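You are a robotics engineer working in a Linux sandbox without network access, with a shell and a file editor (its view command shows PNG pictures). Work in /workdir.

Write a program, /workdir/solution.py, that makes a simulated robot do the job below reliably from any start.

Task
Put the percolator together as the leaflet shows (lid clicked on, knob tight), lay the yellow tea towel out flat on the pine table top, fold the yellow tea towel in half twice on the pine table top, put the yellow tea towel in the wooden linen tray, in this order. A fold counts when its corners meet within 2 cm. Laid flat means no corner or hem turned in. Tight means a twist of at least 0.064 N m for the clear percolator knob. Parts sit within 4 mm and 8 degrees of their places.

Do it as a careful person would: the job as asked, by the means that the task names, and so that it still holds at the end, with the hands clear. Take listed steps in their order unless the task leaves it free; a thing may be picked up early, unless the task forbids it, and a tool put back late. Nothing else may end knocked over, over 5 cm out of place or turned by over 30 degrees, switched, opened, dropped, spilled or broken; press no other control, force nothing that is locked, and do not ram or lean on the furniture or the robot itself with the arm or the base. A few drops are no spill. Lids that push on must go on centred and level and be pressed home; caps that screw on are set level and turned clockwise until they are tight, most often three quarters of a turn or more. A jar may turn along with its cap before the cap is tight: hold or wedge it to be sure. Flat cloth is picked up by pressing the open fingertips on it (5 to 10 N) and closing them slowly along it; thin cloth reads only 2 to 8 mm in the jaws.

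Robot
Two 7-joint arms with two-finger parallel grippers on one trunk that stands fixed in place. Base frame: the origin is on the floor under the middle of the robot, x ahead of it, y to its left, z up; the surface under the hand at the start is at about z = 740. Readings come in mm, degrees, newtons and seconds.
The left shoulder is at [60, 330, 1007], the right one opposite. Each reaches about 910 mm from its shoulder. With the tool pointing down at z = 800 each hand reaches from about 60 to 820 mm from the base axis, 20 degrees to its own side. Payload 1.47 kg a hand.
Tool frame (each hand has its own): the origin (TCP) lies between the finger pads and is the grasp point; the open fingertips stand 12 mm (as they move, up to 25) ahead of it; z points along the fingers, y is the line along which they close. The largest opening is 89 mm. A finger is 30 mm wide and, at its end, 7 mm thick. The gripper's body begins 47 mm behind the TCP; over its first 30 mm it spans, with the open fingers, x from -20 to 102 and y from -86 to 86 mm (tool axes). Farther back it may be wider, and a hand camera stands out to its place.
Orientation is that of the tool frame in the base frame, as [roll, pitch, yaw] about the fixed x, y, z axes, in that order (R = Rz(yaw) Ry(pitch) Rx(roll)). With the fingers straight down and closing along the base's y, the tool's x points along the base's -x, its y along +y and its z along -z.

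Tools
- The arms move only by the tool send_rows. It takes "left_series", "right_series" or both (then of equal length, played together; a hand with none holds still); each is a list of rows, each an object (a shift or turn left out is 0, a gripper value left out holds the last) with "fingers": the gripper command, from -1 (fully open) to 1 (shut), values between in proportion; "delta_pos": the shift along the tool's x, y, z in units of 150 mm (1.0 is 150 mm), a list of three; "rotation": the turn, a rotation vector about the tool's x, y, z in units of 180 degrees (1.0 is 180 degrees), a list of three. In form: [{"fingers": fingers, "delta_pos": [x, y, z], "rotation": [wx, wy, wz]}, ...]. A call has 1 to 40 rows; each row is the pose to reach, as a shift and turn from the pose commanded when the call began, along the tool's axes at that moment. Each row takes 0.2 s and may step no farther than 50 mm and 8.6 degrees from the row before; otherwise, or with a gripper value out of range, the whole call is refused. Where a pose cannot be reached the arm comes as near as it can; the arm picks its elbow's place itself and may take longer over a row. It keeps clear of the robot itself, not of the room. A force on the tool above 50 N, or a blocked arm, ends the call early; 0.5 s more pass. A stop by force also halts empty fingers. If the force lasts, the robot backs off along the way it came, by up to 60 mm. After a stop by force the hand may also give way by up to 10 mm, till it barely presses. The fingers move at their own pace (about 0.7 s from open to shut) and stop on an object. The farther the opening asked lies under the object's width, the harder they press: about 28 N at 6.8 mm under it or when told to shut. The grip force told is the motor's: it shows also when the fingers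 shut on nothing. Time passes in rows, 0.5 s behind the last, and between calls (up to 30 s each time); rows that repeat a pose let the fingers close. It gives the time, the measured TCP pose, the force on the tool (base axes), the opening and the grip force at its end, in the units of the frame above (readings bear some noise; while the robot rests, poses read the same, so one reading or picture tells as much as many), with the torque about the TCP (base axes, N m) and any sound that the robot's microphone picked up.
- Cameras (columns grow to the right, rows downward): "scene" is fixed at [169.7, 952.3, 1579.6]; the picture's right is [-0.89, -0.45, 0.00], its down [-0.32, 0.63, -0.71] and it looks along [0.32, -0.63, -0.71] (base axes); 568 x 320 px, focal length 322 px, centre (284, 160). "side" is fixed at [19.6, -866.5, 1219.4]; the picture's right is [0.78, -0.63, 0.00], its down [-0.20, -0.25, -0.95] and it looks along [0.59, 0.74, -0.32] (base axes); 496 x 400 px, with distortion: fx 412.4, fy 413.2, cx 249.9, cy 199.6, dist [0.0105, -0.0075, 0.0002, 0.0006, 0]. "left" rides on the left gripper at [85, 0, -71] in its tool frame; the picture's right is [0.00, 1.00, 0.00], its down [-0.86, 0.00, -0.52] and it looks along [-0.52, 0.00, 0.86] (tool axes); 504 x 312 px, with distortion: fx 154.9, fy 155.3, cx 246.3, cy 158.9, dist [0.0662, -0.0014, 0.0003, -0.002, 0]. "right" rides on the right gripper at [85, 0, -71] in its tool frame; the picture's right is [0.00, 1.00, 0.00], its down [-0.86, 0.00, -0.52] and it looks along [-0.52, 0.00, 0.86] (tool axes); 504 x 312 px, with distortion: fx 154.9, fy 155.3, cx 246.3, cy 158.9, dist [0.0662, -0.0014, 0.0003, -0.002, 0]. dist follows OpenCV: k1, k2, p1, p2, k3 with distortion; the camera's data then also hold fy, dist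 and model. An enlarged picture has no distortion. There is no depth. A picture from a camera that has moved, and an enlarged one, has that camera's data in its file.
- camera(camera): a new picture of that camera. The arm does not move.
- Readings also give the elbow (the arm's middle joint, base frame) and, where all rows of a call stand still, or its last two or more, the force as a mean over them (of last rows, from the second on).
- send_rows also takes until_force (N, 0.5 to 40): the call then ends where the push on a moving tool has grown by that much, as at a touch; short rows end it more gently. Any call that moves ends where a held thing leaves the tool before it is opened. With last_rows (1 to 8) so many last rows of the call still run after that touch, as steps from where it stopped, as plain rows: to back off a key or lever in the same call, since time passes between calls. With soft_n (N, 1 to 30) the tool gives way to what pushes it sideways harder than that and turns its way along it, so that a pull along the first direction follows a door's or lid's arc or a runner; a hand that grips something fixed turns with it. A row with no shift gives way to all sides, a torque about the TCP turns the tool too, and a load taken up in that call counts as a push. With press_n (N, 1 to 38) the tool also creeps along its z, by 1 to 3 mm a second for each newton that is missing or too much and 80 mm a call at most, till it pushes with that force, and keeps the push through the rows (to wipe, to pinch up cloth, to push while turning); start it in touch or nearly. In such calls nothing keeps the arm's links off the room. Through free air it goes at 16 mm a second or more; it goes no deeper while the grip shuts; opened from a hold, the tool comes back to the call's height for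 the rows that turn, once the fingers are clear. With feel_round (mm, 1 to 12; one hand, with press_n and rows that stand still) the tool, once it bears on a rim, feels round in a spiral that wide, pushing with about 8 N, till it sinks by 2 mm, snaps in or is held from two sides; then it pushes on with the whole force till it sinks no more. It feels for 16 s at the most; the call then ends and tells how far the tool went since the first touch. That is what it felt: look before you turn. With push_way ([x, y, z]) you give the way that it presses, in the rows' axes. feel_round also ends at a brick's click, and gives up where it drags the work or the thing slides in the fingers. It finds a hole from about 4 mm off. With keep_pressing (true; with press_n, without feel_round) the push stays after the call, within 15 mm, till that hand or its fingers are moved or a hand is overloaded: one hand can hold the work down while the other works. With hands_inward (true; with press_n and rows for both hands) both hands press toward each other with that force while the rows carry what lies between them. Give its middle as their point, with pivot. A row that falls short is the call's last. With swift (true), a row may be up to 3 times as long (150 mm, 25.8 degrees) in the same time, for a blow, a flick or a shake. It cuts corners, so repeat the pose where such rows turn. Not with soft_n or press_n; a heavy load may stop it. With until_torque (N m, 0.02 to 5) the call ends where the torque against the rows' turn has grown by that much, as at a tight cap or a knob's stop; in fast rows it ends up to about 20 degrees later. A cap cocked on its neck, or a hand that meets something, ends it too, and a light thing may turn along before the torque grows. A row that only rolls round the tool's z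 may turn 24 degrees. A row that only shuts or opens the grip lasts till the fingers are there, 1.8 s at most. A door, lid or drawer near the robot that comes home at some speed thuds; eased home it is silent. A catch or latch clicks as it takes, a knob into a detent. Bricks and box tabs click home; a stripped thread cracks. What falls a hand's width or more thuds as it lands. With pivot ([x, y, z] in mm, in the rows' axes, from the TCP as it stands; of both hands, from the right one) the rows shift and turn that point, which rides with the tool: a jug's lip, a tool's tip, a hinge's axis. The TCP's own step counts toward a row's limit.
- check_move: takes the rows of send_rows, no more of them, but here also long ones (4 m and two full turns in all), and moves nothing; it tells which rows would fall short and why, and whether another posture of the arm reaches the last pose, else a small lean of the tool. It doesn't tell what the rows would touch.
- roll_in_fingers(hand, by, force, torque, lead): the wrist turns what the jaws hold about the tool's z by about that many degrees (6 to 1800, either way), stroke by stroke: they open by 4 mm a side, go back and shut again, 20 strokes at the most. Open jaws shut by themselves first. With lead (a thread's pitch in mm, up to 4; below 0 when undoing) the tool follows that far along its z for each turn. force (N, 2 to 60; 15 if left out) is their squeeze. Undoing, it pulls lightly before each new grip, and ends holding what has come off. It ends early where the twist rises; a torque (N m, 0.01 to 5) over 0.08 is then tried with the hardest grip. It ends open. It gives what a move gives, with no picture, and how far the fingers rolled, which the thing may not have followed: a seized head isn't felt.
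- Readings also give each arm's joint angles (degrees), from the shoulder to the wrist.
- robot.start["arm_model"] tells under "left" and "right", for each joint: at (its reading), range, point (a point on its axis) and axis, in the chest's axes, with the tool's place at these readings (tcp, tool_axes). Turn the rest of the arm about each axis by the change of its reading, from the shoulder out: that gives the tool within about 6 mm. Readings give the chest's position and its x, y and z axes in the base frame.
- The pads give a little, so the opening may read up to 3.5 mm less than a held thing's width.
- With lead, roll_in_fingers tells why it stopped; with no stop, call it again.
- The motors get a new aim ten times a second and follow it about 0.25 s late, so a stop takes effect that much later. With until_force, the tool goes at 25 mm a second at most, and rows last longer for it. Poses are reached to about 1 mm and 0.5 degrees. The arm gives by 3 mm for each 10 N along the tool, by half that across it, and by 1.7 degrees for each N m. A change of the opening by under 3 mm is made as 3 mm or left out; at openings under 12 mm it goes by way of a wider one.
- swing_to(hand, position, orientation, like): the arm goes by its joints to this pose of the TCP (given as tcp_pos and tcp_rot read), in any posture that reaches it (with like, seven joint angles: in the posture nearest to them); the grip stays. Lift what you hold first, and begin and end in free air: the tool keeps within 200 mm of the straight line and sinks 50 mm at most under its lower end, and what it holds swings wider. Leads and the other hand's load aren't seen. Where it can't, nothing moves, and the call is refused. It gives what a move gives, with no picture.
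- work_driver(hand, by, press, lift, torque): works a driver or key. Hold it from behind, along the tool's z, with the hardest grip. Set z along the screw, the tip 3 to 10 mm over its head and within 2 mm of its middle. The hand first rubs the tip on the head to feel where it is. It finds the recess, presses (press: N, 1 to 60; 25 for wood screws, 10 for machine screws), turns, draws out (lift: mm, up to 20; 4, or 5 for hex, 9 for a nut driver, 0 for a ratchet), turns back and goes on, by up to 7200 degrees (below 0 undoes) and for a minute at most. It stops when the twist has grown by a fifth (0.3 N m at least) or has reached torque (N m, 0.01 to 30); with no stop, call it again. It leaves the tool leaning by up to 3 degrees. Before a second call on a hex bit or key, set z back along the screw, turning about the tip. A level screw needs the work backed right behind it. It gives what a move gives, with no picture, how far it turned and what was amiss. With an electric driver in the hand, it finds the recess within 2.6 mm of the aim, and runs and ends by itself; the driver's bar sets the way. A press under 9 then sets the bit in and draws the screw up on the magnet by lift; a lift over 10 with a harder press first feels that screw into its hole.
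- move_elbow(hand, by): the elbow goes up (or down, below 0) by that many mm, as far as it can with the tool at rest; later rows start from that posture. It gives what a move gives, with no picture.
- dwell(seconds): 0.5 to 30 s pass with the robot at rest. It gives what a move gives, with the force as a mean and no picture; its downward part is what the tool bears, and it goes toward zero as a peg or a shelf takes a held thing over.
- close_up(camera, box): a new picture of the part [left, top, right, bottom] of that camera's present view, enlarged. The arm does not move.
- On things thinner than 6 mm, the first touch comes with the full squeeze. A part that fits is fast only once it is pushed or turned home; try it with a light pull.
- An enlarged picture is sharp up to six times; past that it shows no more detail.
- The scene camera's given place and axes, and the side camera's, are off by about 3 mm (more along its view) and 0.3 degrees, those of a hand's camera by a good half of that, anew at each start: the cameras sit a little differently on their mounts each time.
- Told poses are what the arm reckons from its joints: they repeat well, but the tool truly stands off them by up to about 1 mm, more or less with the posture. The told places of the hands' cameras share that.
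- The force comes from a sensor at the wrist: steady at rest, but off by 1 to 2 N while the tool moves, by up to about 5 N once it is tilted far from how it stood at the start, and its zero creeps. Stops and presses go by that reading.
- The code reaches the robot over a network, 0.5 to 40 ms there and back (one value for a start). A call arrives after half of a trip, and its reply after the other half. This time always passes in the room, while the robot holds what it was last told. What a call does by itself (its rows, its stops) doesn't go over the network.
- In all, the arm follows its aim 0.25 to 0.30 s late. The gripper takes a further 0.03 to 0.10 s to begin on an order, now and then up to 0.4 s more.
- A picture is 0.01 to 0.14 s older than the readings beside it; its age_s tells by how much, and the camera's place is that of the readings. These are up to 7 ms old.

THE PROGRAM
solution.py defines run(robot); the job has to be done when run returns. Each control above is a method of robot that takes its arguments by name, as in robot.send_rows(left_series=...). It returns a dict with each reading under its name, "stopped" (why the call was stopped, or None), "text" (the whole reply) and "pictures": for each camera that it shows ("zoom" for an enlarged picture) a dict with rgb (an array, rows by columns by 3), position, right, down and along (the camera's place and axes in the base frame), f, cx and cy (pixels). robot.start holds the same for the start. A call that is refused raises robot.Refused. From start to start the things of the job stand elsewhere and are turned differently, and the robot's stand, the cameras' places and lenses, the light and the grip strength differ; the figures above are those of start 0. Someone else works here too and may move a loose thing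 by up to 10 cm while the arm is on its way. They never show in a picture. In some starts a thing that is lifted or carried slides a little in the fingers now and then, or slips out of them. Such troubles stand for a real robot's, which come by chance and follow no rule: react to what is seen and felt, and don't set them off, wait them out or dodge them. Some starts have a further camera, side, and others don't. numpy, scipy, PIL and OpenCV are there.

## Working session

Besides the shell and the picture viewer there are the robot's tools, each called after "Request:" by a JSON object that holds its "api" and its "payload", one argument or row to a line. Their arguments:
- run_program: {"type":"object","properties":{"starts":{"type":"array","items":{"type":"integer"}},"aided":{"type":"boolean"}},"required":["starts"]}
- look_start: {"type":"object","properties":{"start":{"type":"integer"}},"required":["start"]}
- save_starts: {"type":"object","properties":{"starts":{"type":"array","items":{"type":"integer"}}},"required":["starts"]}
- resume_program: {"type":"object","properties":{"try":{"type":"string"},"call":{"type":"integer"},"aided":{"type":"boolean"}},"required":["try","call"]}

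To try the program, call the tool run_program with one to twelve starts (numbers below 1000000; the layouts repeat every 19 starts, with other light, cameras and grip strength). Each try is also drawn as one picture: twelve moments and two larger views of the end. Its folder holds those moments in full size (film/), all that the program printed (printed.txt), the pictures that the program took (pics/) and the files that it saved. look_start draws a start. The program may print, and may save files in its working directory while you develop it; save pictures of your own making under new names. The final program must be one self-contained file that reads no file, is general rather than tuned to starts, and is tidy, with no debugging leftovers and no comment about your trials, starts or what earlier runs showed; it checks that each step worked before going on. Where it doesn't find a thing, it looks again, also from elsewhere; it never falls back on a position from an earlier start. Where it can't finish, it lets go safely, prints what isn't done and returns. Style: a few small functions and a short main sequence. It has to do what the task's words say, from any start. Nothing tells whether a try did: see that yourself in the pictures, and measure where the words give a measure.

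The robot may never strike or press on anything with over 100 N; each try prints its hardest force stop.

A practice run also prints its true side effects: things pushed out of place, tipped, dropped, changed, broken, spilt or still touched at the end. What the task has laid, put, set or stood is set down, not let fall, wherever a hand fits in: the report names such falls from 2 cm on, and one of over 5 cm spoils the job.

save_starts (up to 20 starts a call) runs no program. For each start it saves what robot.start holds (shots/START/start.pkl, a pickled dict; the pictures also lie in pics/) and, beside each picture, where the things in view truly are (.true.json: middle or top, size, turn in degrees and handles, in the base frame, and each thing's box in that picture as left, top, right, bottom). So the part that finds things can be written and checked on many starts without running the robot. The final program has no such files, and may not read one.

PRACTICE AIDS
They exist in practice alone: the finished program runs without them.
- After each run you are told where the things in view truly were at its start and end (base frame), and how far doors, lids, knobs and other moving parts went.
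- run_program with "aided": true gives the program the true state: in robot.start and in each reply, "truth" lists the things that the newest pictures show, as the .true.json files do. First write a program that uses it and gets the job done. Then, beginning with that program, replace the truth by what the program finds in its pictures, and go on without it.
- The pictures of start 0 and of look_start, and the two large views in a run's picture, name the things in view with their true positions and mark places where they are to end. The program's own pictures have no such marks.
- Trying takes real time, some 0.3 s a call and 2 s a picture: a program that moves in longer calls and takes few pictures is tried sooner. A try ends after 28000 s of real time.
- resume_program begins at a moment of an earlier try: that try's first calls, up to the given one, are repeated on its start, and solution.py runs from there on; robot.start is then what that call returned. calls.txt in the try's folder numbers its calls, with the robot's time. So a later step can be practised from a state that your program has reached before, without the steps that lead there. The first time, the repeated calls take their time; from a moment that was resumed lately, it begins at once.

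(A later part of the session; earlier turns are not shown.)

View /workdir/m0.png

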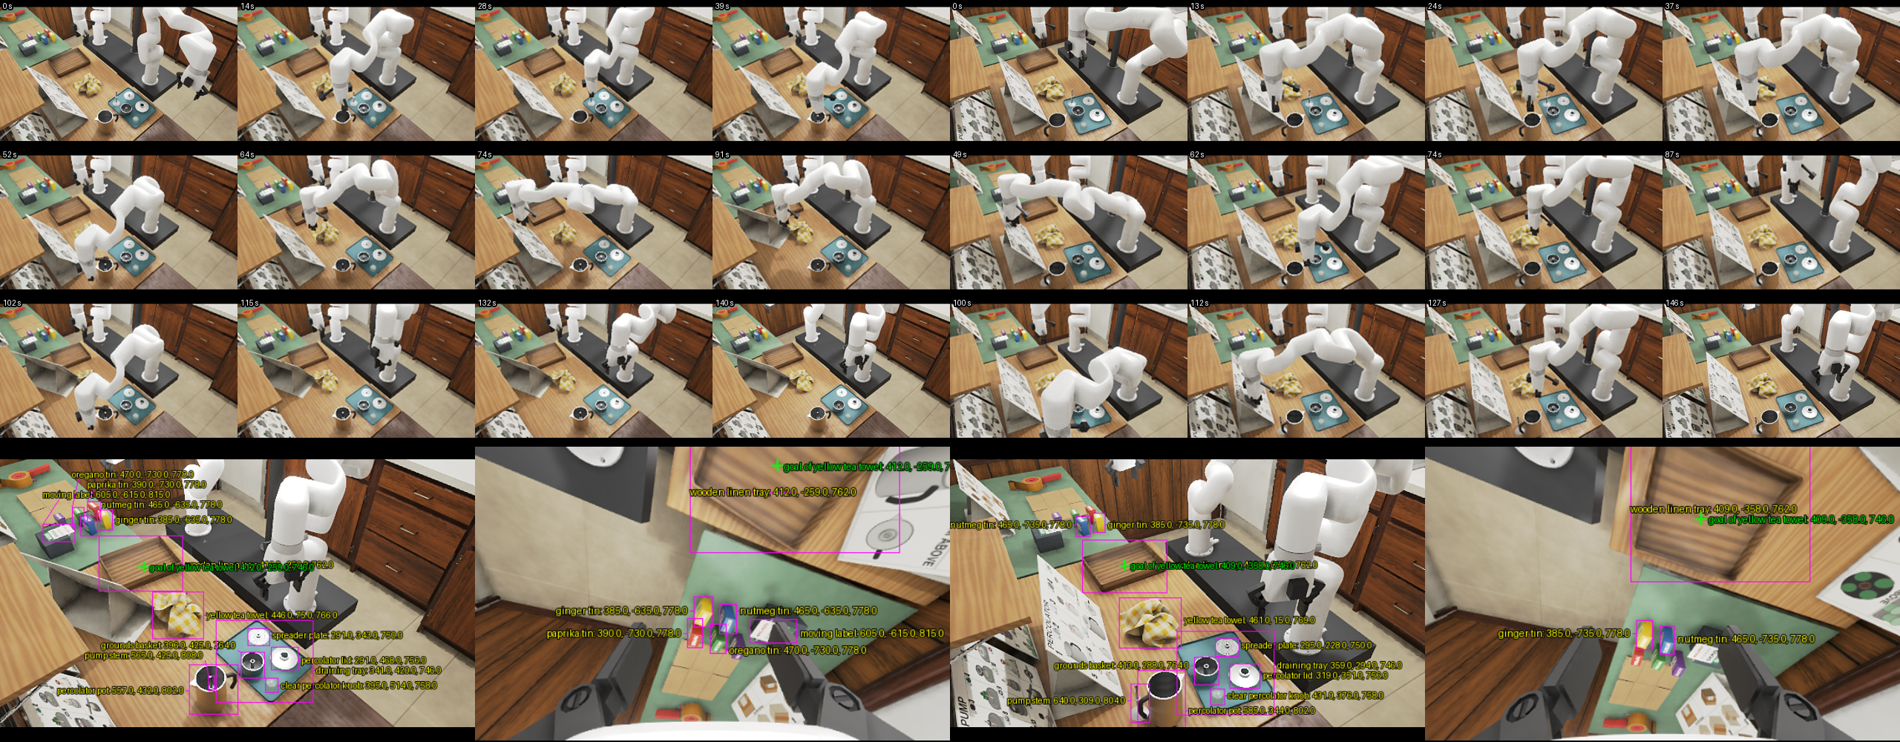

